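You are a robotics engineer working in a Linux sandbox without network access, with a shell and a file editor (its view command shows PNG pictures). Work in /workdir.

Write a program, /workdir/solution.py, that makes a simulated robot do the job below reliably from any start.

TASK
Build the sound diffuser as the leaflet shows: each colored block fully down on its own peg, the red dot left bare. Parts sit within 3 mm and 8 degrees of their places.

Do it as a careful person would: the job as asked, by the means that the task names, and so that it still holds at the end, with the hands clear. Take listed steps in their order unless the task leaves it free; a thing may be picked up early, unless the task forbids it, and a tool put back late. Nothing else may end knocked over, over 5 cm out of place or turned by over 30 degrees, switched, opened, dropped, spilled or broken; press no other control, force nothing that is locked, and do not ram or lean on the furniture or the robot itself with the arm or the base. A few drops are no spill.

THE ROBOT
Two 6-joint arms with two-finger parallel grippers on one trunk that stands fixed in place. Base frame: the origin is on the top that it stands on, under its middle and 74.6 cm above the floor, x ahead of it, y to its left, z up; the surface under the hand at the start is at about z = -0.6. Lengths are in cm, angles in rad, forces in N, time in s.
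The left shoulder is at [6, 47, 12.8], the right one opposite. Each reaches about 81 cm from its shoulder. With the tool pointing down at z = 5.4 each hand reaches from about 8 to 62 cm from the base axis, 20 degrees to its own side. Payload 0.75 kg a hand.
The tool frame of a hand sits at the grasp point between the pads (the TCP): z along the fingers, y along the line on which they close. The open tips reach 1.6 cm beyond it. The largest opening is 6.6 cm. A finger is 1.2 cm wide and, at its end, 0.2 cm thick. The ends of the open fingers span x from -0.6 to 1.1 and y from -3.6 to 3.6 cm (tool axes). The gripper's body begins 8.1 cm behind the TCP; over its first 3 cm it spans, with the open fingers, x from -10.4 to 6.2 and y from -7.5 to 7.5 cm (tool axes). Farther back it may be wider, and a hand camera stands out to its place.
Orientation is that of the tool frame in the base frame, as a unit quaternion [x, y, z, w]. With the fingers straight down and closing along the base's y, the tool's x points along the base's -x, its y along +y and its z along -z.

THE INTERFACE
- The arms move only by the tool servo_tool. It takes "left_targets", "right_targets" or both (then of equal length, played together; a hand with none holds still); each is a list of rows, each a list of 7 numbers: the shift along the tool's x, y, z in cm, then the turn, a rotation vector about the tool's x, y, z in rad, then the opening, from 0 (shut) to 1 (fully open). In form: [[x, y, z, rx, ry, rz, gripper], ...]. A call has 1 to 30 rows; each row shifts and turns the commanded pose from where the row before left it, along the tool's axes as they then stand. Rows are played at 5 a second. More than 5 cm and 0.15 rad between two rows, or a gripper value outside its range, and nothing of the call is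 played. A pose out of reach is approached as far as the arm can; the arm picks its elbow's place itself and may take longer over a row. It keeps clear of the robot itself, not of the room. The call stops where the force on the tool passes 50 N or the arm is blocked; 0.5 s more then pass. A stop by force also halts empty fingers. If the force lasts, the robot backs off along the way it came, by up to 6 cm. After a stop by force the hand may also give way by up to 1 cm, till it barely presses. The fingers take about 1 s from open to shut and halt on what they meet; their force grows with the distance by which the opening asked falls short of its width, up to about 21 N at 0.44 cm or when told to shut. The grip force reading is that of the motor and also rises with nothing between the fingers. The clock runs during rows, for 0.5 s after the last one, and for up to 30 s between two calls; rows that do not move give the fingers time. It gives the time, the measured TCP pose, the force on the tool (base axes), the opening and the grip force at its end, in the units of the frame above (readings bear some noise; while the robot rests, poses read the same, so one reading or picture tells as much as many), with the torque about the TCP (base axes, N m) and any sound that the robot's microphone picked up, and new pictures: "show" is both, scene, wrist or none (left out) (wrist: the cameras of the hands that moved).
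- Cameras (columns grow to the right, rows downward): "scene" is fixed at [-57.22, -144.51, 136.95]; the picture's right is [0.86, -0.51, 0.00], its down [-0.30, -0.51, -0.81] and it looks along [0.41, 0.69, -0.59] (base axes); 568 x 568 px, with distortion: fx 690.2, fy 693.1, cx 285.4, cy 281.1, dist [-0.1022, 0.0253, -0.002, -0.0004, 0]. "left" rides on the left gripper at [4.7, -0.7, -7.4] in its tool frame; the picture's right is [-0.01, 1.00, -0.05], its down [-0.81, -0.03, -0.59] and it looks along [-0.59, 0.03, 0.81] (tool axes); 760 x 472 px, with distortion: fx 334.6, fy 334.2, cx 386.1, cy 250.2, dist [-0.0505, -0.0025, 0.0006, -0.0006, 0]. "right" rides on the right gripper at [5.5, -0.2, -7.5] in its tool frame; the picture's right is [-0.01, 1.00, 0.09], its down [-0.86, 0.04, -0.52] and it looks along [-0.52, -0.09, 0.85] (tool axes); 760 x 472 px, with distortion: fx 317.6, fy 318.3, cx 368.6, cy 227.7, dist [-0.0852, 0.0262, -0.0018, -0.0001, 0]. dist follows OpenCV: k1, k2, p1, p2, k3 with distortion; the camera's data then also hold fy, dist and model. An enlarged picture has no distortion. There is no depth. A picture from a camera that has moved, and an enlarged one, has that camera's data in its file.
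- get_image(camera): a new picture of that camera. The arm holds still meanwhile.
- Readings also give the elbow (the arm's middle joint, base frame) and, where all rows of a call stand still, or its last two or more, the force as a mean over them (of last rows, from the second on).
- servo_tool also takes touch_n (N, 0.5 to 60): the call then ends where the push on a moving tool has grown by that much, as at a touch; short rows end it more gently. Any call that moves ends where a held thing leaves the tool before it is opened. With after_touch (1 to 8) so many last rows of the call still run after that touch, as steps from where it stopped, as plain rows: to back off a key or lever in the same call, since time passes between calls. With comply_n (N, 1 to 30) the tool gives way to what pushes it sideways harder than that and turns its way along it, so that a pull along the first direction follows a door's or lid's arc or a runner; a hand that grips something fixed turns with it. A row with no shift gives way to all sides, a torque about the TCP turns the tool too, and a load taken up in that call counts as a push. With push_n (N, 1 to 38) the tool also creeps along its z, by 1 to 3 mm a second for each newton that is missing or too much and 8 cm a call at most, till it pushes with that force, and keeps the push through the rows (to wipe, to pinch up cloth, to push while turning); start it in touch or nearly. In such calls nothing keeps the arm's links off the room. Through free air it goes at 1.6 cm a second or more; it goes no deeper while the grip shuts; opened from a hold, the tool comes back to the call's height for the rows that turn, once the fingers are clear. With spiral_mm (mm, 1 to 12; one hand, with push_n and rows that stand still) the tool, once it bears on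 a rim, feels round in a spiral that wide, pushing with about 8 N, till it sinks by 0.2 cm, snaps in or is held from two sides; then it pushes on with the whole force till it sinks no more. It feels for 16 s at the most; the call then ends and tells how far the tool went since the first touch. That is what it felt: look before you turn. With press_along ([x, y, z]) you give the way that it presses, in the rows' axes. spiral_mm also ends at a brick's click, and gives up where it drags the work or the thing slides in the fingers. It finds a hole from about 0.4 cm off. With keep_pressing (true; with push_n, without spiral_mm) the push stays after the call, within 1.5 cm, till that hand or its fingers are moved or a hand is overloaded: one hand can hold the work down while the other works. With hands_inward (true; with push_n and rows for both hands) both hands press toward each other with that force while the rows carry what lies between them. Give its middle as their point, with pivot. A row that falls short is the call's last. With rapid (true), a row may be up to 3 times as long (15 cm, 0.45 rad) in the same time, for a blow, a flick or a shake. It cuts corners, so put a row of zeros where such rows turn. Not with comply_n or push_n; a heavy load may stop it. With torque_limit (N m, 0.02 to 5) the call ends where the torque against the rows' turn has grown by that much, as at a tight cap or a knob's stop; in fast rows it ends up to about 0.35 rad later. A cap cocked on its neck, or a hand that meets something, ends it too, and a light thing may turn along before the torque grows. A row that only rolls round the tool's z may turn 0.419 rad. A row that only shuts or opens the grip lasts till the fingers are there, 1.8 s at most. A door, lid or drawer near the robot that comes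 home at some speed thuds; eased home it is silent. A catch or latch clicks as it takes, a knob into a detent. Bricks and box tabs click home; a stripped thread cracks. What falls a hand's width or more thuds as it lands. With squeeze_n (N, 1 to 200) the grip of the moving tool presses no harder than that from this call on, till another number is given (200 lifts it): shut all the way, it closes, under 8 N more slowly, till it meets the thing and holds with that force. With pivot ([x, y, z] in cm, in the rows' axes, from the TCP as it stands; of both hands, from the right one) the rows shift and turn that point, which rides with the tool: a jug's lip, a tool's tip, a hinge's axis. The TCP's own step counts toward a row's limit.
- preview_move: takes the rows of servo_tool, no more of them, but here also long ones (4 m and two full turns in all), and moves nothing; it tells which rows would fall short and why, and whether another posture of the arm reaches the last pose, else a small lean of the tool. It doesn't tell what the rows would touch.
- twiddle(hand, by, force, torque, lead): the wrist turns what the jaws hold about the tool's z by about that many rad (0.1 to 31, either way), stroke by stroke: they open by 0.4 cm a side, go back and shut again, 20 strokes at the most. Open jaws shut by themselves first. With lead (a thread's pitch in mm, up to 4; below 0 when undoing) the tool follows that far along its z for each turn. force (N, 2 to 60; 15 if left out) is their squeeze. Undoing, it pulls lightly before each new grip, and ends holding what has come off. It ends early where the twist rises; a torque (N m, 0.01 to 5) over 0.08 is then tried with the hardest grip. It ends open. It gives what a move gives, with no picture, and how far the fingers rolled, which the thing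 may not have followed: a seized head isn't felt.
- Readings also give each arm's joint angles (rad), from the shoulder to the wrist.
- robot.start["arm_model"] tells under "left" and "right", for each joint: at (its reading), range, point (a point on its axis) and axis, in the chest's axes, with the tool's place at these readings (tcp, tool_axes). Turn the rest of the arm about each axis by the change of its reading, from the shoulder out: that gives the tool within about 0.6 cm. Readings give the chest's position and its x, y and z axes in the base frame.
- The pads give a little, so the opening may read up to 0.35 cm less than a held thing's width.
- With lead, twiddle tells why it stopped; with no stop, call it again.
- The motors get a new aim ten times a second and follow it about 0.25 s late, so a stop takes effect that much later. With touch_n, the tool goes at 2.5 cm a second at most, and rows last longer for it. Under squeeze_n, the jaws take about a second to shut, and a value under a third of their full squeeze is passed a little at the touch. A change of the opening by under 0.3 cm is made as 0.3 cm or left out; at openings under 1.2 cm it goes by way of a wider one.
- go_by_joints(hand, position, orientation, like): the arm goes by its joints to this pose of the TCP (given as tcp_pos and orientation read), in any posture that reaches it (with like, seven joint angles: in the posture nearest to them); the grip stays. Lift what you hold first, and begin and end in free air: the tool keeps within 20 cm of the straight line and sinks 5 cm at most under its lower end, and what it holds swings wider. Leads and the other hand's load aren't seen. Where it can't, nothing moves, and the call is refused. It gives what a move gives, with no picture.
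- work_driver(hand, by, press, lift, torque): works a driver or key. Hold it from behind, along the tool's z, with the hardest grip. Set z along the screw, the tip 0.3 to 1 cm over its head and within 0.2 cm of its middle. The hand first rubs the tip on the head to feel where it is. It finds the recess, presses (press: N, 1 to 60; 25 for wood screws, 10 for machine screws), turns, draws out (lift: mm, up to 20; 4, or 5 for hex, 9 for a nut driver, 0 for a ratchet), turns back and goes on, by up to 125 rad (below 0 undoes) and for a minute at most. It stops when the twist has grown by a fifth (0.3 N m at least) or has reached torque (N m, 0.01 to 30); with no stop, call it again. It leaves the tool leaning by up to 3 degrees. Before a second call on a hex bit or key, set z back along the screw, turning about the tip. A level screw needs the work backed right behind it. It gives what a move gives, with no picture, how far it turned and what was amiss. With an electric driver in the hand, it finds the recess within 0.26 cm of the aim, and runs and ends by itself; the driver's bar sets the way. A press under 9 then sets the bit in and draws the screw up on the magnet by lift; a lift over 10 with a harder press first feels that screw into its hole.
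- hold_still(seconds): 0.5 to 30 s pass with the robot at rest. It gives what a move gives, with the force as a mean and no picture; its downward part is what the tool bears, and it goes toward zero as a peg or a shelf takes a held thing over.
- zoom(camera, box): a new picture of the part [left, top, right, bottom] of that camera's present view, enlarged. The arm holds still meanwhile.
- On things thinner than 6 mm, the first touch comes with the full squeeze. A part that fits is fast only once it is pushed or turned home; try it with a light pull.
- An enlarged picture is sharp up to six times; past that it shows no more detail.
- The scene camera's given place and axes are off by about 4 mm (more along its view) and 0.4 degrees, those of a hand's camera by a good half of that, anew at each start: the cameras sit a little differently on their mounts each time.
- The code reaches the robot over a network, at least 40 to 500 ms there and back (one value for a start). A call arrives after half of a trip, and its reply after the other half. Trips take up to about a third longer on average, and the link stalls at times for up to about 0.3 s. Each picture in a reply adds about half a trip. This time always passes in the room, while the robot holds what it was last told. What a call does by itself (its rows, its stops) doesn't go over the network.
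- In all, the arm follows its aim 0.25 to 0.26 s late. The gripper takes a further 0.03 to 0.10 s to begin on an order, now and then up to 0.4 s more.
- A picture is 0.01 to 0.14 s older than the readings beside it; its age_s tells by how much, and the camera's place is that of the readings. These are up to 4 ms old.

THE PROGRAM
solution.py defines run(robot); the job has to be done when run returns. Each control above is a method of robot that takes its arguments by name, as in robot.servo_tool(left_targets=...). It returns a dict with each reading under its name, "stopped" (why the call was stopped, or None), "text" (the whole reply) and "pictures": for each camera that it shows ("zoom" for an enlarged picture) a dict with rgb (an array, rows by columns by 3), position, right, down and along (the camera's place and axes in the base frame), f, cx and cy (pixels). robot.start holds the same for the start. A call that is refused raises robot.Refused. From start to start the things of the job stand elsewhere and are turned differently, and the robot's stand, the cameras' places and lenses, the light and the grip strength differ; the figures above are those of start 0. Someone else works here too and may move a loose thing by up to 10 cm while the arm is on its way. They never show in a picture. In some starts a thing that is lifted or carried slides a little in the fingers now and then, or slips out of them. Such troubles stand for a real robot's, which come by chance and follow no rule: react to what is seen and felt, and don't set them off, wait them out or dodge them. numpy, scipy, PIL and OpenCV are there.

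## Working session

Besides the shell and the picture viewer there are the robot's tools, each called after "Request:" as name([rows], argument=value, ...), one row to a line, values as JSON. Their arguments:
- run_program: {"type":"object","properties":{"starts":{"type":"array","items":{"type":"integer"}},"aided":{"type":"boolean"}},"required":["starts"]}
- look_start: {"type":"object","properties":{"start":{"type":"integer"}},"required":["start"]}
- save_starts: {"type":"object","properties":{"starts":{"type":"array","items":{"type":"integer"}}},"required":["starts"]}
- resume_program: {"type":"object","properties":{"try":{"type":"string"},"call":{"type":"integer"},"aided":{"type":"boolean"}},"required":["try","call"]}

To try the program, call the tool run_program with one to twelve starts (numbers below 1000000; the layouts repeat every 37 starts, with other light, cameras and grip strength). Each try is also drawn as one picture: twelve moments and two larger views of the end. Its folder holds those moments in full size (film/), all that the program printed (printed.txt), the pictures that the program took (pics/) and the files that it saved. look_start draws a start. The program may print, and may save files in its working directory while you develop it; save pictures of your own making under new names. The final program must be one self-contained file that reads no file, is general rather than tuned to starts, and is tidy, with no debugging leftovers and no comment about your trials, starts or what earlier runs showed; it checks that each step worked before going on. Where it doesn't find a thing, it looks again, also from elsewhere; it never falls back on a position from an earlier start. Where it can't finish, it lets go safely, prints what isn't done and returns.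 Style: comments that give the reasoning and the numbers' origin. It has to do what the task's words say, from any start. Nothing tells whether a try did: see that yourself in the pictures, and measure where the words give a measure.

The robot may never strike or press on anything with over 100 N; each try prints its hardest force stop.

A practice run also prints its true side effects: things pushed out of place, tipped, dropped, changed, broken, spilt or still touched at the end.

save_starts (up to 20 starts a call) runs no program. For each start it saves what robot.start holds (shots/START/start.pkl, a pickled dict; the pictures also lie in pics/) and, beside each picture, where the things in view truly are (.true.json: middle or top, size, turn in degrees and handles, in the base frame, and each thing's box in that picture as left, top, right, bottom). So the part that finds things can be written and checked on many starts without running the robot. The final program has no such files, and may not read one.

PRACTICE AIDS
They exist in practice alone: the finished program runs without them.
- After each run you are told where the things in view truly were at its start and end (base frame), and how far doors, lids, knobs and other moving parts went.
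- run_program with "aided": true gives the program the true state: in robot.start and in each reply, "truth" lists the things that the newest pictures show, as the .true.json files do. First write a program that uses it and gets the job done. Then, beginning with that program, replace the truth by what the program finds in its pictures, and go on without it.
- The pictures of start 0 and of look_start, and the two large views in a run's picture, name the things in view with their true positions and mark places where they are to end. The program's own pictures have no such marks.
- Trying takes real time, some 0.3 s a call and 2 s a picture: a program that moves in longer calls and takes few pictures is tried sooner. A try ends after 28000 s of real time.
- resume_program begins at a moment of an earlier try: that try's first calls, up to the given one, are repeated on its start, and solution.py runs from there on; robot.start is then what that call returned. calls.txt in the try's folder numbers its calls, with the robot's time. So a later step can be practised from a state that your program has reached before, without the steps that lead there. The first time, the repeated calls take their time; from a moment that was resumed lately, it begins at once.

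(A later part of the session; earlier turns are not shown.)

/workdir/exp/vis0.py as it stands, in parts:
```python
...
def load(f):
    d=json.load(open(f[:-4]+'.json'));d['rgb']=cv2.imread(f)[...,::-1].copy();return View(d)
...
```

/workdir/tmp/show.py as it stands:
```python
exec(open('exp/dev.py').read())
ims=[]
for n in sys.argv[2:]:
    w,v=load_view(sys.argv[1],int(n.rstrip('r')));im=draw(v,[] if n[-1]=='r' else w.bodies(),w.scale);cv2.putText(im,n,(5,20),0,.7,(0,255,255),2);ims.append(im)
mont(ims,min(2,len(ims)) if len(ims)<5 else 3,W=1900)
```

Request:
run_program(starts=[2,3,7,10,11,12], aided=true)

```text
start 2: the program ran to its end; ended at 1243 s after 565 calls; force stops 0; side effects: none; picture: runs/016_start2/film.png
truly, at the start (base frame, cm): diffuser panel middle [32.7, 6.5, 1.0], turned -160.0 degrees; cream block middle [20.1, 23.5, 1.1], turned 66.0 degrees; cream block middle [13.7, -18.5, 1.1], turned 137.0 degrees; cream block middle [17.2, -6.5, 1.1], turned 57.0 degrees; cream block middle [8.5, 25.5, 1.1], turned 105.0 degrees; orange block middle [9.1, 16.0, 2.3], turned -105.0 degrees; orange block middle [26.1, -22.2, 2.3], turned 8.0 degrees; orange block middle [47.0, -10.6, 2.3], turned -72.0 degrees; orange block middle [29.0, 38.9, 2.3], turned -136.0 degrees; teal block middle [30.4, -12.6, 3.5], turned -74.0 degrees; teal block middle [40.8, -15.3, 3.5], turned -67.0 degrees; teal block middle [48.1, -17.3, 3.5], turned -66.0 degrees; teal block middle [39.1, 38.9, 3.5], turned -31.0 degrees; brown block middle [39.4, 26.6, 4.7], turned 148.0 degrees; brown block middle [36.7, -9.9, 4.7], turned 31.0 degrees; brown block middle [30.0, 26.1, 4.7], turned -85.0 degrees
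truly, at the end (base frame, cm): diffuser panel middle [32.8, 6.5, 1.0], turned -160.0 degrees; cream block middle [36.5, 14.5, 3.1], turned 20.0 degrees; cream block middle [26.2, 6.3, 3.1], turned -70.0 degrees; cream block middle [31.5, 3.8, 3.2], turned -160.0 degrees; cream block middle [36.8, 1.3, 3.1], turned 20.0 degrees; orange block middle [29.0, -1.5, 4.3], turned -160.0 degrees; orange block middle [39.3, 6.7, 4.4], turned -70.0 degrees; orange block middle [29.8, 8.8, 4.7], turned 20.0 degrees; orange block middle [34.0, 9.2, 4.3], turned 20.0 degrees; teal block middle [30.9, -14.1, 3.5], turned -63.0 degrees; teal block middle [40.8, -15.3, 3.5], turned -67.0 degrees; teal block middle [48.1, -17.3, 3.5], turned -66.0 degrees; teal block middle [39.1, 38.9, 3.5], turned -31.0 degrees; brown block middle [39.4, 26.6, 4.7], turned 148.0 degrees; brown block middle [36.7, -9.9, 4.7], turned 31.0 degrees; brown block middle [32.8, 27.2, 4.7], turned -58.0 degrees
Looking again: test drop
Looking again: the cream block is not where it was
Looking again: test drop
Looking again: stopped in row 9 (left hand): the held thing left the tool; the commanded pose is now the measured one
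Looking again: test drop
Looking again: there is no way to get a orange block to its peg
Looking again: there is no way to get a orange block to its peg
Looking again: there is no way to get a orange block to its peg
Looking again: there is no way to get a orange block to its peg
Looking again: there is no way to get a orange block to its peg
Looking again: there is no way to get a orange block to its peg
Looking again: there is no way to get a orange block to its peg
Looking again: there is no way to get a orange block to its peg
Looking again: there is no way to get a orange block to its peg
Looking again: there is no way to get a orange block to its peg
Looking again: there is no way to get a orange block to its peg
Looking again: there is no way to get a orange block to its peg
Looking again: there is no way to get a orange block to its peg
Looking again: there is no way to get a orange block to its peg
Looking again: there is no way to get a orange block to its peg
Not finished: there is no way to get a orange block to its peg
Not every orange block is down on its peg.
Not every teal block is down on its peg.
Not every brown block is down on its peg.
views 165 real 1076 cpu 118

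start 3: the program ran to its end; ended at 1933 s after 1034 calls; force stops 1, the hardest at 50 N; side effects: amp shield tipped; amp shield was pushed out of place; picture: runs/016_start3/film.png
truly, at the start (base frame, cm): diffuser panel middle [36.0, 6.2, 1.0], turned -87.0 degrees; cream block middle [11.1, 14.4, 1.1], turned 49.0 degrees; cream block middle [14.0, -25.8, 1.1], turned 64.0 degrees; cream block middle [14.4, 6.8, 1.1], turned 4.0 degrees; cream block middle [18.4, 32.3, 1.1], turned -36.0 degrees; orange block middle [35.5, -9.0, 2.4], turned -101.0 degrees; orange block middle [16.3, -8.9, 2.4], turned 36.0 degrees; orange block middle [34.6, -15.7, 2.4], turned -121.0 degrees; orange block middle [27.9, 24.2, 2.4], turned 128.0 degrees; teal block middle [42.0, -22.6, 3.7], turned -99.0 degrees; teal block middle [25.1, -13.2, 3.7], turned -55.0 degrees; teal block middle [21.2, 17.8, 3.7], turned -89.0 degrees; teal block middle [41.5, 31.5, 3.7], turned -64.0 degrees; brown block middle [42.6, 22.9, 5.0], turned -91.0 degrees; brown block middle [35.7, 22.4, 5.0], turned 69.0 degrees; brown block middle [43.4, -8.5, 5.0], turned -13.0 degrees
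truly, at the end (base frame, cm): diffuser panel middle [36.0, 6.1, 1.0], turned -88.0 degrees; cream block middle [34.0, -0.8, 3.3], turned -178.0 degrees; cream block middle [38.4, 3.9, 3.3], turned 93.0 degrees; cream block middle [28.9, 12.6, 3.3], turned -88.0 degrees; cream block middle [42.8, 8.7, 3.3], turned -87.0 degrees; orange block middle [43.2, -0.4, 4.6], turned -86.0 degrees; orange block middle [33.6, 8.3, 4.6], turned 92.0 degrees; orange block middle [29.3, 3.5, 4.6], turned 92.0 degrees; orange block middle [38.0, 12.9, 4.7], turned -88.0 degrees; teal block middle [33.8, 3.7, 5.9], turned 93.0 degrees; teal block middle [42.5, 13.2, 6.0], turned 2.0 degrees; teal block middle [38.6, -0.7, 6.0], turned 93.0 degrees; teal block middle [29.1, 8.0, 6.0], turned 93.0 degrees; brown block middle [38.2, 8.5, 7.3], turned -178.0 degrees; brown block middle [43.0, 4.0, 7.3], turned 3.0 degrees; brown block middle [33.4, 12.9, 7.3], turned 2.0 degrees
Looking again: test drop
Looking again: the cream block is not where it was
Looking again: the cream block is not where it was
Looking again: the cream block is not where it was
Looking again: test drop
Looking again: test drop
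Looking again: stopped in row 6 (right hand): the force on the tool passed its limit at 50 N (the readings are from after the stop); the commanded pose is now the measured one
Looking again: the arm was held up
Looking again: test drop
Looking again: the brown block is not where it was
Looking again: test drop
The diffuser is built.
views 236 real 2024 cpu 172

start 7: the program ran to its end; ended at 1357 s after 763 calls; force stops 0; side effects: block orange was dropped, not set down; picture: runs/016_start7/film.png
truly, at the start (base frame, cm): diffuser panel middle [38.3, 9.5, 1.5], turned -93.0 degrees; cream block middle [17.3, 25.3, 1.6], turned 156.0 degrees; cream block middle [15.9, -15.0, 1.6], turned 51.0 degrees; cream block middle [19.6, 1.7, 1.6], turned -29.0 degrees; cream block middle [31.4, 40.8, 1.6], turned 45.0 degrees; orange block middle [32.7, -8.8, 3.0], turned -86.0 degrees; orange block middle [33.2, -15.4, 3.0], turned -97.0 degrees; orange block middle [26.2, 29.3, 3.0], turned -105.0 degrees; orange block middle [40.5, 34.0, 3.0], turned -85.0 degrees; teal block middle [42.9, 24.8, 4.3], turned -149.0 degrees; teal block middle [50.2, 28.5, 4.3], turned -172.0 degrees; teal block middle [40.9, -7.9, 4.3], turned -91.0 degrees; teal block middle [35.5, 25.4, 4.3], turned -16.0 degrees; brown block middle [39.8, -17.4, 5.7], turned 95.0 degrees; brown block middle [48.5, -18.6, 5.7], turned 145.0 degrees; brown block middle [48.0, -5.8, 5.7], turned 101.0 degrees
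truly, at the end (base frame, cm): diffuser panel middle [38.0, 9.7, 1.5], turned -93.0 degrees; cream block middle [45.0, 11.7, 3.9], turned 87.0 degrees; cream block middle [35.4, 2.9, 3.9], turned -3.0 degrees; cream block middle [31.5, 16.9, 3.9], turned 177.0 degrees; cream block middle [40.2, 7.3, 3.9], turned 177.0 degrees; orange block middle [40.6, 16.5, 5.2], turned -93.0 degrees; orange block middle [31.0, 7.7, 5.2], turned -3.0 degrees; orange block middle [44.6, 2.5, 5.2], turned 177.0 degrees; orange block middle [35.9, 12.1, 5.2], turned -93.0 degrees; teal block middle [40.0, 2.7, 6.6], turned -3.0 degrees; teal block middle [35.6, 7.5, 6.6], turned 87.0 degrees; teal block middle [31.2, 12.3, 6.6], turned -93.0 degrees; teal block middle [45.2, 16.2, 6.6], turned 177.0 degrees; brown block middle [40.4, 11.8, 7.9], turned 177.0 degrees; brown block middle [36.1, 16.7, 7.9], turned -93.0 degrees; brown block middle [44.8, 7.0, 7.9], turned 177.0 degrees
Looking again: test drop
Looking again: the orange block is not where it was
Looking again: test drop
Looking again: test drop
Looking again: test drop
The diffuser is built.
views 173 real 1401 cpu 86

start 10: the program ran to its end; ended at 1302 s after 712 calls; force stops 0; side effects: none; picture: runs/016_start10/film.png
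truly, at the start (base frame, cm): diffuser panel middle [27.7, 5.7, 1.2], turned -90.0 degrees; cream block middle [13.2, 18.3, 1.3], turned -46.0 degrees; cream block middle [12.2, -20.7, 1.3], turned 12.0 degrees; cream block middle [13.1, -8.2, 1.3], turned -91.0 degrees; cream block middle [10.7, 33.4, 1.3], turned 21.0 degrees; orange block middle [22.3, 22.0, 2.5], turned -95.0 degrees; orange block middle [25.0, -11.5, 2.5], turned -116.0 degrees; orange block middle [32.4, 25.8, 2.5], turned -14.0 degrees; orange block middle [40.2, 38.2, 2.5], turned 157.0 degrees; teal block middle [36.3, -23.8, 3.8], turned -82.0 degrees; teal block middle [18.0, -18.5, 3.8], turned -7.0 degrees; teal block middle [41.7, -5.5, 3.8], turned 44.0 degrees; teal block middle [39.6, 24.7, 3.8], turned 114.0 degrees; brown block middle [28.2, 34.2, 5.1], turned 148.0 degrees; brown block middle [49.2, -25.8, 5.1], turned -92.0 degrees; brown block middle [41.2, -12.6, 5.1], turned -123.0 degrees
truly, at the end (base frame, cm): diffuser panel middle [27.0, 9.2, 1.2], turned -97.0 degrees; cream block middle [21.4, 16.5, 3.4], turned -7.0 degrees; cream block middle [24.0, 3.0, 3.4], turned 83.0 degrees; cream block middle [28.8, 6.7, 3.4], turned -96.0 degrees; cream block middle [33.7, 10.5, 3.4], turned -98.0 degrees; orange block middle [30.0, 15.4, 4.7], turned -97.0 degrees; orange block middle [32.6, 1.9, 4.7], turned 83.0 degrees; orange block middle [25.1, 11.6, 4.7], turned -8.0 degrees; orange block middle [20.2, 7.9, 4.7], turned 83.0 degrees; teal block middle [28.3, 2.4, 5.9], turned -7.0 degrees; teal block middle [34.3, 14.8, 5.9], turned -8.0 degrees; teal block middle [20.7, 12.2, 5.9], turned 83.0 degrees; teal block middle [24.5, 7.3, 5.9], turned 172.0 degrees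; brown block middle [25.7, 15.9, 7.2], turned 173.0 degrees; brown block middle [33.1, 6.2, 7.2], turned -7.0 degrees; brown block middle [29.4, 11.1, 7.2], turned -96.0 degrees
Looking again: test drop
Looking again: test drop
Looking again: the cream block is not where it was
Looking again: test drop
Looking again: test drop
The diffuser is built.
views 196 real 1354 cpu 114

start 11: the program ran to its end; ended at 1697 s after 833 calls; force stops 0; side effects: none; picture: runs/016_start11/film.png
truly, at the start (base frame, cm): diffuser panel middle [40.3, 16.1, 0.7], turned 92.0 degrees; cream block middle [20.6, 7.5, 0.8], turned -140.0 degrees; cream block middle [19.6, -16.1, 0.8], turned 155.0 degrees; cream block middle [31.2, -15.6, 0.8], turned -95.0 degrees; cream block middle [16.3, 22.2, 0.8], turned -46.0 degrees; orange block middle [32.4, -0.1, 2.0], turned 72.0 degrees; orange block middle [32.0, 36.2, 2.0], turned -76.0 degrees; orange block middle [41.6, 30.0, 2.0], turned -58.0 degrees; orange block middle [48.3, -19.6, 2.0], turned 114.0 degrees; teal block middle [33.4, 29.6, 3.2], turned 104.0 degrees; teal block middle [40.2, 38.0, 3.2], turned 136.0 degrees; teal block middle [42.5, 1.6, 3.2], turned -80.0 degrees; teal block middle [44.1, -8.2, 3.2], turned 105.0 degrees; brown block middle [47.9, 37.6, 4.4], turned -6.0 degrees; brown block middle [55.4, -18.4, 4.4], turned -91.0 degrees; brown block middle [51.0, -4.3, 4.4], turned 3.0 degrees
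truly, at the end (base frame, cm): diffuser panel middle [40.2, 16.0, 0.7], turned 92.0 degrees; cream block middle [38.0, 17.9, 2.9], turned 2.0 degrees; cream block middle [34.1, 13.6, 2.9], turned 92.0 degrees; cream block middle [46.6, 10.0, 2.9], turned 2.0 degrees; cream block middle [42.0, 22.3, 2.9], turned -178.0 degrees; orange block middle [42.3, 14.0, 4.1], turned -178.0 degrees; orange block middle [46.3, 18.3, 4.1], turned 92.0 degrees; orange block middle [33.7, 21.9, 4.1], turned 2.0 degrees; orange block middle [38.4, 9.7, 4.1], turned -88.0 degrees; teal block middle [37.8, 22.1, 5.3], turned -88.0 degrees; teal block middle [42.2, 18.1, 5.3], turned 92.0 degrees; teal block middle [34.2, 9.5, 5.3], turned -88.0 degrees; teal block middle [46.4, 14.2, 5.3], turned 92.0 degrees; brown block middle [42.5, 9.9, 6.5], turned -178.0 degrees; brown block middle [33.9, 17.8, 6.5], turned 3.0 degrees; brown block middle [38.2, 13.8, 6.5], turned 3.0 degrees
While looking round: the arm was held up
Looking again: test drop
Looking again: test drop
Looking again: test drop
Looking again: test drop
The diffuser is built.
views 206 real 1596 cpu 117

start 12: the program ran to its end; ended at 1574 s after 829 calls; force stops 0; side effects: none; picture: runs/016_start12/film.png
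truly, at the start (base frame, cm): diffuser panel middle [35.7, 7.9, 1.1], turned -90.0 degrees; cream block middle [12.5, 19.2, 1.1], turned 105.0 degrees; cream block middle [18.0, -21.9, 1.1], turned 145.0 degrees; cream block middle [16.3, -1.5, 1.1], turned 92.0 degrees; cream block middle [28.7, 36.3, 1.1], turned -24.0 degrees; orange block middle [31.6, 23.3, 2.3], turned 94.0 degrees; orange block middle [56.5, 33.9, 2.3], turned -76.0 degrees; orange block middle [31.3, -9.5, 2.3], turned -91.0 degrees; orange block middle [40.9, -17.9, 2.3], turned -140.0 degrees; teal block middle [46.9, 26.3, 3.5], turned -96.0 degrees; teal block middle [44.0, 35.8, 3.5], turned -65.0 degrees; teal block middle [52.9, 19.6, 3.5], turned -83.0 degrees; teal block middle [37.9, -10.3, 3.5], turned -156.0 degrees; brown block middle [53.2, -16.1, 4.7], turned -133.0 degrees; brown block middle [43.3, -6.9, 4.7], turned -118.0 degrees; brown block middle [49.6, 0.6, 4.7], turned 110.0 degrees
truly, at the end (base frame, cm): diffuser panel middle [35.7, 7.8, 1.1], turned -89.0 degrees; cream block middle [37.7, 5.9, 3.1], turned 91.0 degrees; cream block middle [33.7, 1.7, 3.2], turned -89.0 degrees; cream block middle [41.8, 10.0, 3.1], turned -89.0 degrees; cream block middle [29.5, 13.9, 3.1], turned 1.0 degrees; orange block middle [37.6, 14.0, 4.3], turned 91.0 degrees; orange block middle [33.6, 9.9, 4.3], turned -179.0 degrees; orange block middle [41.9, 1.8, 4.3], turned -89.0 degrees; orange block middle [29.6, 5.8, 4.3], turned -90.0 degrees; teal block middle [33.7, 5.8, 5.5], turned 91.0 degrees; teal block middle [41.7, 14.0, 5.5], turned -179.0 degrees; teal block middle [29.6, 9.8, 5.5], turned 0.0 degrees; teal block middle [37.7, 1.8, 5.5], turned -179.0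 degrees; brown block middle [33.6, 13.8, 6.7], turned -90.0 degrees; brown block middle [41.8, 5.9, 6.7], turned -179.0 degrees; brown block middle [37.7, 9.9, 6.7], turned -180.0 degrees
Looking again: the cream block is not where it was
Looking again: test drop
Looking again: no clear way
Looking again: no clear way
Looking again: no clear way
Looking again: no clear way
Looking again: test drop
Looking again: test drop
Looking again: the arm was held up
Looking again: test drop
The diffuser is built.
views 224 real 1451 cpu 123
```

```bash
cd /workdir && python3 tmp/chk.py runs/016_*; grep -v '^v[0-9]' runs/016_start2/trace.txt | grep -v ">>" | cut -c1-170 | awk 'NR<=62'
```

```text
016_start10 15 CBOTTOBCOTCB.CTO OK worst 0.13 teal[1 0] maxz 0.02 tilt [0, 1, 1] top3 [0.09 0.1  0.13]
016_start11 15 CBOTTOBCOTCB.CTO OK worst 0.12 teal[1 0] maxz 0.08 tilt [1, 1, 1] top3 [0.12 0.12 0.12]
016_start12 15 CBOTTOBCOTCB.CTO OK worst 0.14 cream[2 2] maxz 0.02 tilt [1, 1, 1] top3 [0.13 0.14 0.14]
016_start2 15 C.O..O.C.OC..C.O CHECK worst 3.34 brown[-2 -2] maxz 0.34 tilt [0, 1, 51] top3 [2.96 3.06 3.34]
016_start3 15 CBOTTOBCOTCB.CTO OK worst 0.14 orange[0 2] maxz 0.04 tilt [1, 1, 2] top3 [0.11 0.13 0.14]
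016_start7 15 CBOTTOBCOTCB.CTO OK worst 0.11 teal[0 3] maxz 0.07 tilt [0, 0, 1] top3 [0.1  0.1  0.11]
WORLD s 0.972 pl[33.2  6.2  0.2] cl[17.7 -6.9  0.9] cl[20.3 23.2  0.9] cl[ 8.7 25.1  0.9] cl[ 14.3 -19.    0.9] ol[ 47.6 -10.8   2.1] ol[ 26.8 -22.7   2.1] ol[ 9.4 15.5  
MOVE left cream loose [17.7 -6.9 -0.8] -> (2, 2) [32.   3.6  1.2] lean 0 cost 0.8 w 6.60
  push 0.85/6/10 0.52/9/14 0.29/12/19 0.07/14/16 0.05/16/21 drift 0.03 0.3 True 
  onpeg True [-0.02 0.03 0.08 0.33 -0.49 -0.12]
MOVE left cream loose [20.3 23.2 -0.8] -> (0, 0) [36.9 14.3  1.2] lean 20 cost 1.4 w 5.18
  push 0.55/4/10 0.48/8/13 0.33/12/16 0.12/15/18 -0.01/17/20 -0.01/20/24 drift 0.06 0.3 True 
  onpeg True [-0.05 0. 0.02 -0. -0.11 -0.15]
MOVE right cream loose [ 14.3 -19.   -0.8] -> (1, 3) [37.4  1.1  1.2] lean 10 cost 1.4 w 6.60
TESTDROP cream [29.2  -3.3   9.52]
  !! insert test drop
  !! insert test drop
STOCK [37.35  1.08  1.25]
  found teal [ 31.5 -14.5   3.4] axis [ 0. -0.  1.] known True edges 111/0.99 [34, 35, 36]
  found cream [28.1 -8.7  0.9] axis [-0.   -0.01 -1.  ] known True edges 55/0.96 [34, 35, 36]
WORLD s 0.972 pl[33.2  6.2  0.2] cl[ 8.7 25.1  0.9] ol[ 47.6 -10.8   2.1] ol[ 26.7 -22.6   2.1] ol[ 9.4 15.6  2.1] ol[29.1 38.6  2.1] tl[ 48.7 -17.4   3.3] tl[39.3 38.7  
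MOVE right cream askew [28.1 -8.6  2.6] -> None [  8.3 -14.    1.2] lean 125 cost 6.7 w 6.60
MOVE right cream askew [  8.3 -14.    1.2] -> (3, 1) [26.5  5.9  1.2] lean 35 cost 2.5 w 5.21
  !! take the cream block is not where it was
STOCK [  8.3  -14.     1.15]
WORLD s 0.972 pl[33.2  6.2  0.2] cl[ 8.7 25.1  0.9] ol[ 47.5 -10.8   2.1] ol[ 26.8 -22.6   2.1] ol[ 9.4 15.6  2.1] ol[29.1 38.6  2.1] tl[ 48.6 -17.4   3.3] tl[39.3 38.7  
MOVE right cream askew [  8.4 -14.    1.2] -> (3, 1) [26.6  6.   1.2] lean 35 cost 2.9 w 6.60
  push 0.89/6/10 0.89/11/16 0.61/15/19 0.56/17/24 0.28/19/25 0.11/21/28 -0.01/23/31 -0.06/26/33 drift 0.28 0.9 True 
  onpeg True [-0.01 0.02 0.28 3.37 -6.33 -0.04]
PRESS cream (3, 1)
  push 0.28/2/10 0.29/7/14 0.29/12/19 0.29/15/22 0.28/18/32 0.27/21/36 0.15/23/34 0.11/26/35 0.11/29/43 drift 0.39 0.4 True 
  onpeg True [-0.17 -0.09 0.01 -1.07 3.48 0.18]
PRESS cream (3, 1)
  push 0.13/3/8 0.11/8/14 0.11/13/18 0.11/16/27 0.11/19/30 0.11/22/30 0.12/25/35 0.12/28/38 drift 0.12 0.3 True 
  onpeg True [-0.15 -0.07 -0.06 -0.67 3. 0.19]
MOVE left cream loose [ 8.7 25.1 -0.8] -> (1, 3) [37.3  1.1  1.2] lean 20 cost 4.1 w 6.60
  push 0.74/5/9 0.46/9/13 0.02/11/17 0.02/16/19 drift 0.04 0.2 True 
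  onpeg True [-0.05 -0.01 0.03 0.03 -0.06 -0.12]
MOVE left orange loose [ 9.4 15.5 -0.8] -> (0, 2) [39.8  6.5  1.2] lean 30 cost 0.3 w 5.18
TESTDROP orange [26.23  7.62 11.3 ]
  !! insert test drop
  !! insert test drop
STOCK [39.78  6.48  1.25]
  found orange [24.3 22.2  1.2] axis [ 0.76 -0.65 -0.01] known False edges 93/0.97 [69, 70, 71]
  found orange [24.3 22.2  1.2] axis [ 0.76 -0.65 -0.01] known True edges 132/0.92 [69, 70, 71, 72]
WORLD s 0.972 pl[33.2  6.3  0.2] ol[ 47.6 -10.8   2.1] ol[ 26.8 -22.7   2.1] ol[29.1 38.7  2.1] tl[ 48.7 -17.4   3.3] tl[39.3 38.8  3.3] tl[ 41.4 -15.6   3.3] bl[ 37.3 -1
MOVE left orange askew [22.1 24.1  1.2] -> (2, 0) [29.  11.4  1.2] lean -55 cost 10.2 w 6.60
  miss [ -1.79   9.85   0.19  34.53  83.93 -28.08] way [  1.86 -10.23   9.19] stopped in row 9 (left hand): the held thing left the tool; the commanded pose is now the 
  !! insert stopped in row 9 (left hand): the held thing left the tool; the commanded pose is now the 
  !! insert stopped in row 9 (left hand): the held thing left the tool; the commanded pose is now the 
STOCK [29.02 11.41  1.25]
  found brown [33.1 27.   4.6] axis [ 0. -0.  1.] known True edges 142/0.93 [76, 77, 78]
  found orange [26.7 26.4  1.2] axis [ 0.23 -0.97 -0.  ] known True edges 114/0.96 [76, 77, 78]
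WORLD s 0.972 pl[33.2  6.2  0.2] ol[ 47.6 -10.8   2.1] ol[ 26.8 -22.7   2.1] ol[29.1 38.7  2.1] tl[ 48.7 -17.4   3.3] tl[39.3 38.7  3.3] tl[ 41.4 -15.6   3.3] bl[ 37.4 -1
MOVE left orange askew [26.  29.2  1.2] -> (2, 0) [29.  11.4  1.2] lean -55 cost 10.8 w 6.60
MOVE left orange held [29.1 11.5  3. ] -> (3, 3) [29.5 -1.8  1.2] lean -49 cost 0.0 w 3.93
  push 0.84/6/11 0.65/10/16 0.41/13/20 0.24/15/24 -0.13/16/24 drift 0.23 0.8 False 
  onpeg True [-0.02 -0.06 0.33 -2.67 7.59 -0.34]
PRESS orange (3, 3)
  push 0.44/4/4 0.44/9/9 0.42/13/12 0.24/15/10 0.18/18/14 0.10/20/21 0.08/23/20 0.07/26/28 0.08/29/26 drift 0.50 0.8 True 
  onpeg True [ 0.03 -0.02 0. 0.22 -0.08 -0.06]
MOVE left orange loose [29.1 38.7 -0.8] -> (1, 1) [34.4  8.9  1.2] lean 20 cost 1.2 w 6.60
  push 0.77/5/12 0.60/9/13 0.23/12/17 0.05/15/23 -0.10/17/26 -0.10/20/27 drift 0.07 0.4 True 
  onpeg True [-0.02 0.01 0.03 -0.12 0.08 0.1 ]
MOVE left orange loose [ 47.6 -10.8  -0.8] -> (2, 0) [29.  11.4  1.2] lean 40 cost 7.0 w 5.18
TESTSHOVE [-2.26  2.51  0.   -0.    0.    1.33]
TESTDROP orange [28.23  9.87 14.5 ]
  !! insert test drop
```

```bash
cd /workdir && grep -v '^v[0-9]' runs/016_start2/trace.txt | grep -v ">>\|WORLD\|push" | cut -c1-150 | awk 'NR>46' | head -30; python3 tmp/show.py 016_start2 162 163 164
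```

```text
TESTDROP orange [28.23  9.87 14.5 ]
  !! insert test drop
  !! insert test drop
STOCK [29.04 11.42  1.25]
  found orange [30.2  8.6  4.5] axis [ 0.26 -0.73  0.64] known True edges 107/0.92 [103, 104, 105]
MOVE right orange loose [ 26.8 -22.6  -0.8] -> None [16.   0.  -0.8] lean 20 cost 1.3 w 5.18
MOVE left orange loose [16.   0.  -0.8] -> (0, 2) [39.8  6.4  1.2] lean 0 cost 0.6 w 6.60
  onpeg True [-0.01 0.02 0.03 0.13 -0.38 0.09]
STOCK [39.77  6.41  1.25]
STOCK [39.77  6.41  1.25]
STOCK [39.77  6.41  1.25]
STOCK [39.77  6.41  1.25]
STOCK [39.77  6.41  1.25]
STOCK [39.77  6.41  1.25]
STOCK [39.77  6.41  1.25]
PRESS cream (0, 0)
  onpeg True [ 0.02 0.02 0.06 -0.02 0.12 0.12]
STOCK [36.95 14.08  1.29]
STOCK [36.95 14.08  1.29]
STOCK [36.95 14.08  1.29]
STOCK [36.95 14.08  1.29]
STOCK [36.95 14.08  1.29]
STOCK [36.95 14.08  1.29]
STOCK [36.95 14.08  1.29]
STOCK [36.95 14.08  1.29]
```

View /workdir/tmp/a.png

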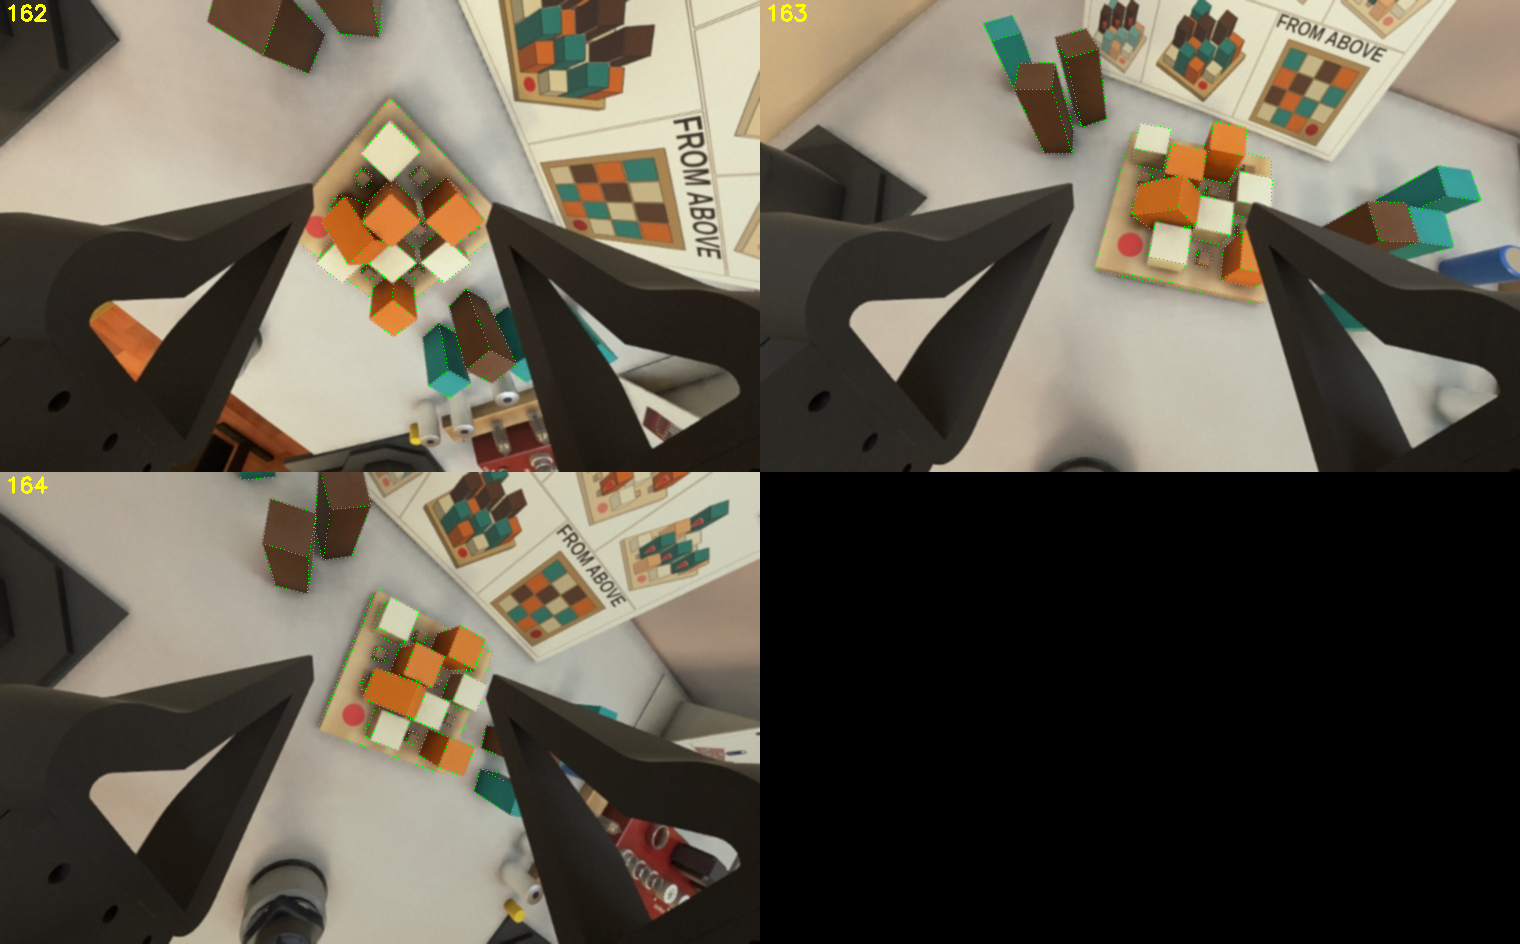

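```bash
cd /workdir && grep -h "left the tool" runs/01[2-5]*/trace.txt | cut -c1-130; for s in 3 11 12; do echo == $s; grep -v ">>\|WORLD\|push\|onpeg\|insert test" runs/016_start$s/trace.txt | grep -B3 -A3 "miss\|no clear\|not where" | cut -c1-150 | uniq; done
```

```text
  >> stopped in row 7 (right hand): the held thing left the tool; the commanded pose is now the measured one
  miss [  30.9    -5.22    9.06    5.51    2.03 -148.58] way [-30.83   5.34   1.25] stopped in row 7 (right hand): the held thing 
  !! set_down stopped in row 7 (right hand): the held thing left the tool; the commanded pose is now the measured one
  miss [ -0.08 -11.21  -1.86   3.33   1.44 -79.74] way [ 0.02 11.05  7.58] stopped in row 4 (right hand): the held thing left the 
  !! insert stopped in row 4 (right hand): the held thing left the tool; the commanded pose is now the
== 3
MOVE left cream loose [18.7 32.2 -0.9] -> (1, 3) [42.9  8.6  1.3] lean -20 cost 4.4 w 6.60
v41 t315 agr 70/0.94 p 0/0.00/nan c 70/0.93/1.00 d[-0.01 0.01 -0.02]
v42 t317 agr 90/0.00 p 0/0.00/nan c 90/0.00/0.94 d[-0.01 0.04 -0.02]
  !! take the cream block is not where it was
STOCK [18.65 32.23 -0.93]
v43 t329 agr 373/0.85 p 97/0.95/1.00 o 27/1.00/1.00 d[-0.04 -0.02 -0.02]
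v44 t334 agr 449/0.85 p 205/0.81/1.00 c 31/0.00/1.00 d[ 0.02 0. -0.03]
--
MOVE left cream askew [ 9.1 27.6  1.1] -> None [14.9  4.4  1.2] lean -130 cost 5.5 w 6.60
v46 t366 agr 212/0.83 p 13/0.54/nan c 61/0.57/1.00 d[ 0.03 -0.03 0. ]
v47 t369 agr 175/0.59 p 0/0.00/nan c 105/0.35/1.00 d[0.02 0.01 0.01]
  !! take the cream block is not where it was
STOCK [ 9.11 27.75  0.8 ]
v48 t379 agr 333/0.89 p 98/0.93/1.00 c 29/0.72/1.00 d[-0.01 0.01 -0.02]
v49 t384 agr 428/0.86 p 222/0.82/1.00 c 24/0.67/1.00 d[ 0.04 0.02 -0. ]
--
MOVE left cream askew [ 9.1 28.   0.8] -> None [14.9  4.4  1.2] lean -130 cost 6.1 w 6.60
v51 t403 agr 202/0.94 p 6/0.67/nan c 27/1.00/1.00 d[ 0. 0.05 -0.02]
v52 t406 agr 181/0.60 p 0/0.00/nan c 103/0.49/1.00 d[ 0.03 0.03 -0.03]
  !! take the cream block is not where it was
STOCK [ 9.08 27.77  0.87]
v53 t417 agr 333/0.89 p 99/0.91/1.00 c 29/0.66/1.00 d[ 0.02 -0.01 -0.03]
v54 t422 agr 427/0.87 p 222/0.83/1.00 c 24/0.67/1.00 d[ 0.01 -0.01 -0.02]
--
MOVE right teal askew [ 36.9 -28.8   1.2] -> (3, 2) [38.7 -0.8  1.3] lean 35 cost 4.6 w 6.60
v144 t1179 agr 65/0.98 p 0/0.00/nan t 47/1.00/1.00 d[-0.02 0.03 -0.02]
v145 t1182 agr 112/0.98 p 0/0.00/nan t 107/0.99/1.00 d[-0.02 0.02 -0.02]
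  miss [ 1.59  1.3   3.32 -4.29 -2.16  6.1 ] way [-0.1   0.11 -3.81] stopped in row 6 (right hand): the force on the tool passed its limit at 50 N (th
  !! take stopped in row 6 (right hand): the force on the tool passed its limit at 50 N (the reading
STOCK [ 33.15 -26.31   1.14]
v146 t1192 agr 52/0.88 p 0/0.00/nan t 52/0.96/1.00 d[ 0. -0.01 0.05]
--
v172 t1416 agr 424/0.84 p 40/0.90/1.00 t 54/0.98/1.00 d[-0.02 -0.01 -0. ] dh[-0.07 0. -0.04 0.03 -0.54 -0.01] off[ 0.05 -0.15 9.87 -0.5 -0.2 0.23]
v173 t1416 agr 425/0.83 p 40/0.90/1.00 t 54/0.98/1.00 d[-0.02 -0.01 0. ] dh[-0.04 -0. -0.03 0.02 -0.35 -0. ] off[ 0.05 -0.2 9.88 -0.87 -0.22 0.25]
v174 t1419 agr 422/0.86 p 41/0.88/1.00 t 54/0.98/1.00 d[-0.02 -0.02 0. ] dh[-0.03 -0.01 -0.03 0.01 -0.26 0.05] off[ 0.01 -0.1 9.91 -0.33 0.23 -0.35]
  miss [ 0.15  0.32  1.62  2.05 -0.57 -0.93] way [-0.02 -0.07 -2.82] the arm was held up
  !! insert the arm was held up
STOCK [38.68 -0.74  1.29]
--
v191 t1562 agr 596/0.86 p 105/0.87/0.88 t 64/0.22/1.00 d[-0.01 0.05 -0.02]
MOVE left brown askew [37.6 25.3 -0.8] -> (2, 3) [43.1  4.   1.3] lean 20 cost 1.2 w 6.60
v192 t1572 agr 266/0.75 p 48/0.60/nan b 48/0.10/0.75 d[-0. -0.04 -0.02]
  !! take the brown block is not where it was
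STOCK [37.63 25.38 -0.76]
v193 t1578 agr 329/0.81 p 83/0.88/0.86 b 41/0.39/0.62 d[-0. -0. -0.03]
v194 t1583 agr 485/0.85 p 45/0.96/1.00 c 16/1.00/1.00 d[ 0.03 -0.01 -0.05]
== 11
  miss [-1.68 -2.58 -1.68  0.   -0.11  0.  ] way [ 0.   -0.    6.97] the arm was held up
MOVE left cream loose [20.8  7.5 -0.9] -> (2, 2) [38.3 18.1  1.1] lean 0 cost 0.9 w 6.60
v17 t121 agr 367/0.81 p 208/0.80/1.00 c 45/0.89/1.00 d[-0.15 -0.13 0.1 ]
v18 t124 agr 222/0.82 p 118/0.77/nan c 69/0.83/1.00 d[-0.06 0.01 -0.05]
== 12
MOVE left cream loose [12.3 19.1 -0.6] -> (0, 0) [29.4 13.8  1.4] lean 10 cost 1.4 w 5.09
v25 t157 agr 272/0.94 p 57/0.77/1.00 c 38/0.97/1.00 d[-0.01 0. 0.03]
v26 t160 agr 150/0.57 p 26/0.77/nan c 64/0.00/1.00 d[-0.01 -0.07 0.01]
  !! take the cream block is not where it was
STOCK [12.29 19.1  -0.62]
v27 t166 agr 378/0.83 p 92/0.70/1.00 c 27/0.00/1.00 d[-0.01 -0.01 0.02]
v28 t180 agr 118/0.77 p 41/0.85/nan c 22/0.00/1.00 d[-0.05 0. -0.01]
--
v52 t336 agr 51/0.90 p 27/1.00/nan o 24/0.79/1.00 d[-0.04 0. 0.02]
  found cream [ 13.3 -20.8   1.4] axis [-0.94 -0.35  0.  ] known True edges 62/0.90 [50, 51, 52]
MOVE right cream askew [ 14.9 -20.2   1.4] -> (3, 1) [33.5  1.6  1.4] lean 35 cost 4.4 w 6.59
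  !! take no clear way
STOCK [ 13.31 -20.76   1.37]
v53 t353 agr 337/0.85 p 148/0.81/1.00 c 22/1.00/1.00 d[0.02 0.05 0.01]
v54 t358 agr 221/0.86 p 44/0.89/0.85 c 20/0.95/1.00 d[-0.06 0.02 0.01]
v55 t368 agr 215/0.93 p 30/1.00/1.00 c 26/0.92/1.00 d[ 0. -0.01 -0. ]
MOVE right cream askew [ 14.8 -20.2   1.3] -> (3, 1) [33.5  1.6  1.4] lean 35 cost 5.5 w 6.59
  !! take no clear way
STOCK [ 13.26 -20.74   1.27]
v56 t382 agr 368/0.85 p 151/0.75/1.00 c 26/1.00/1.00 d[0.02 0.02 0.03]
v57 t390 agr 241/0.85 p 42/0.88/1.00 c 27/0.89/1.00 d[-0.05 0.03 0.01]
--
v64 t462 agr 434/0.90 p 185/0.84/1.00 c 33/1.00/1.00 d[-0.07 -0.05 0.04]
  found brown [49.4  0.3  4.6] axis [-0.  0.  1.] known True edges 147/0.93 [59, 60, 61, 62, 63, 64]
MOVE right cream askew [ 14.9 -20.1   1.4] -> (3, 1) [33.6  1.6  1.4] lean 35 cost 4.6 w 6.59
  !! take no clear way
STOCK [ 13.37 -20.66   1.37]
v65 t473 agr 334/0.83 p 148/0.84/1.00 c 18/1.00/1.00 d[0.04 0.03 0.04]
v66 t478 agr 221/0.88 p 44/0.93/0.85 c 20/1.00/1.00 d[-0.04 0.02 0.03]
v67 t488 agr 217/0.92 p 31/0.94/1.00 c 26/0.92/1.00 d[-0.02 0. 0.03]
MOVE right cream askew [ 14.8 -20.2   1.3] -> (3, 1) [33.5  1.6  1.4] lean 35 cost 7.2 w 6.59
  !! take no clear way
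STOCK [ 13.24 -20.72   1.27]
v68 t502 agr 359/0.86 p 151/0.81/1.00 c 18/1.00/1.00 d[ 0. 0.03 -0. ]
v69 t510 agr 242/0.86 p 42/0.88/1.00 c 27/0.93/1.00 d[-0.04 0. -0.01]
--
v205 t1414 agr 195/0.89 p 80/0.81/1.00 b 44/0.95/1.00 d[-0.05 -0.02 0. ] dh[ 0.07 0.01 0.03 -0.03 0.11 0.1 ]
v206 t1440 agr 232/0.84 p 30/0.77/0.43 b 62/0.90/1.00 d[-0.05 -0.04 -0.02] dh[ 0.08 -0.02 0.07 0.01 0.71 0.21] off[-0.14 0.35 12.34 -0.08 -0.56 0.43]
v207 t1442 agr 255/0.91 p 31/0.97/0.29 b 60/0.87/1.00 d[-0.05 -0.03 -0.04] dh[ 0.15 0.02 0.08 -0. 1.08 -0.33] off[ 0.06 -0.04 11.26 0.08 -0.79 0.31]
  miss [ 0.72  0.01  1.18 -0.82 -1.43 -0.32] way [ 0.07  0.01 -2.4 ] the arm was held up
  !! insert the arm was held up
STOCK [37.47  9.68  1.36]
```

```bash
cd /workdir && cat > tmp/tr.py <<'E'
"""changes in the truth over the views: tr.py run name-substring"""
import sys,pickle,numpy as np
F,TR=pickle.load(open(f'runs/{sys.argv[1]}/more.pkl','rb'));seen=[]
for n in sorted(TR):
    for x in TR[n] or []:
        if sys.argv[2] in x['name']:
            k=np.r_[x['centre'],x.get('tilt',0)/10]
            if not any(m==x['name'] and np.abs(k-o).max()<0.35 for m,o in seen): seen.append((x['name'],k));print(n,x['name'],x['centre'],x['size'],x['yaw'],x.get('tilt'))
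E
python3 tmp/tr.py 016_start3 "" | grep -v "cream\|orange" | tail -32; sed -n '/^v143/,/^v180/p' runs/016_start3/trace.txt | grep -v "^v\|WORLD" | cut -c1-140; python3 tmp/show.py 016_start3 144 145 146 174 46 47
```

```text
178 teal block [33.6, 0.5, 19.1] [4.2, 4.2, 9.0] -91.0 34
179 teal block [27.8, -10.1, 1.3] [4.2, 4.2, 9.0] -14.0 90
184 teal block [27.8, -10.2, 2.6] [4.2, 4.2, 9.0] -146.0 90
185 teal block [38.2, -1.0, 16.7] [4.2, 4.2, 9.0] 92.0 0
188 teal block [38.5, -0.6, 7.9] [4.2, 4.2, 9.0] 92.0 2
189 teal block [38.7, -0.5, 7.0] [4.2, 4.2, 9.0] 92.0 1
190 teal block [38.6, -0.9, 6.1] [4.2, 4.2, 9.0] 92.0 3
198 brown block [39.2, 29.5, 2.6] [4.2, 4.2, 11.7] 92.0 90
199 brown block [42.8, 4.2, 17.7] [4.2, 4.2, 11.7] 3.0 1
200 brown block [42.9, 4.2, 17.1] [4.2, 4.2, 11.7] 2.0 1
201 brown block [42.9, 4.1, 9.1] [4.2, 4.2, 11.7] 2.0 0
202 brown block [42.9, 4.2, 8.3] [4.2, 4.2, 11.7] 2.0 0
203 brown block [42.7, 4.1, 7.4] [4.2, 4.2, 11.7] 2.0 3
207 brown block [42.3, 22.9, 6.2] [4.2, 4.2, 11.7] -91.0 1
208 brown block [38.4, 8.4, 20.7] [4.2, 4.2, 11.7] -177.0 0
209 brown block [38.2, 8.4, 19.8] [4.2, 4.2, 11.7] -178.0 0
210 brown block [38.3, 8.4, 9.5] [4.2, 4.2, 11.7] -178.0 0
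211 brown block [38.3, 8.5, 8.3] [4.2, 4.2, 11.7] -177.0 0
212 brown block [38.2, 8.5, 7.3] [4.2, 4.2, 11.7] -177.0 1
216 brown block [43.2, -8.6, 5.8] [4.2, 4.2, 11.7] -12.0 1
216 leaflet [59.3, 7.2, 12.5] [42.0, 19.3, 26.5] -89.0 0
217 brown block [43.5, -11.8, 1.3] [4.2, 4.2, 11.7] 3.0 90
222 brown block [43.5, -11.9, 2.6] [4.2, 4.2, 11.7] 3.0 90
223 brown block [18.0, -0.1, 7.5] [4.2, 4.2, 11.7] -134.0 1
224 brown block [17.7, -0.1, 5.8] [4.2, 4.2, 11.7] -135.0 0
225 brown block [17.8, -0.1, 5.0] [4.2, 4.2, 11.7] -135.0 0
227 brown block [17.8, -0.1, 6.2] [4.2, 4.2, 11.7] -135.0 0
228 brown block [33.4, 12.9, 20.6] [4.2, 4.2, 11.7] 2.0 1
229 brown block [33.4, 12.8, 19.6] [4.2, 4.2, 11.7] 3.0 0
230 brown block [33.4, 12.8, 9.1] [4.2, 4.2, 11.7] 3.0 0
231 brown block [33.4, 12.8, 8.2] [4.2, 4.2, 11.7] 3.0 0
232 brown block [33.4, 12.9, 7.3] [4.2, 4.2, 11.7] 2.0 0
  found teal [ 33.1 -26.3   1.1] axis [-0.84  0.55 -0.01] known True edges 85/0.93 [138, 139, 140, 141, 142, 143]
MOVE right teal askew [ 36.9 -28.8   1.2] -> (3, 2) [38.7 -0.8  1.3] lean 35 cost 4.6 w 6.60
  >> stops so far: 1, the hardest at 50 N
  miss [ 1.59  1.3   3.32 -4.29 -2.16  6.1 ] way [-0.1   0.11 -3.81] stopped in row 6 (right hand): the force on the tool passed its limit a
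  !! take stopped in row 6 (right hand): the force on the tool passed its limit at 50 N (the reading
STOCK [ 33.15 -26.31   1.14]
MOVE right teal askew [ 36.9 -28.6   1. ] -> (2, 1) [34.   3.6  1.3] lean 35 cost 5.9 w 6.60
  push 0.80/5/7 0.65/9/13 0.15/12/15 0.04/16/22 0.04/19/25 drift 0.29 0.7 True 
  onpeg True [ 0.11 -0.04 0.11 0.25 -3.06 0.24]
PRESS teal (2, 1)
  push 0.15/3/-0 0.08/7/7 0.07/12/17 0.02/15/16 0.02/18/20 0.02/21/22 0.02/24/34 0.02/27/30 0.00/30/38 drift 0.32 0.4 True 
  onpeg True [ 0.03 0.02 0.03 0.09 -0.25 0.79]
MOVE left teal loose [41.9 31.5 -0.9] -> (1, 0) [29.3  8.   1.3] lean 20 cost 0.7 w 6.60
  push 0.92/6/13 0.79/10/14 0.73/14/22 0.61/17/22 0.54/19/27 0.47/21/28 0.15/22/29 -0.25/22/30 drift 0.46 1.0 False 
  onpeg True [ 0.01 0.02 0.16 -0.11 -3.86 -0.28]
PRESS teal (1, 0)
  push 0.22/2/6 0.21/7/13 0.17/12/21 0.17/17/22 0.16/20/24 0.13/22/29 0.08/25/32 0.07/28/34 drift 0.30 0.6 True 
  onpeg True [0. 0.02 0.07 0.35 0.14 0.02]
MOVE right teal loose [21.3 17.8 -0.9] -> (3, 2) [38.7 -0.7  1.3] lean 30 cost 1.0 w 5.55
  miss [ 0.15  0.32  1.62  2.05 -0.57 -0.93] way [-0.02 -0.07 -2.82] the arm was held up
  !! insert the arm was held up
  !! insert the arm was held up
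STOCK [38.68 -0.74  1.29]
TESTDROP teal [29.12 -3.82 25.97]
  !! take_stock test drop
STOCK [38.68 -0.74  1.29]
```

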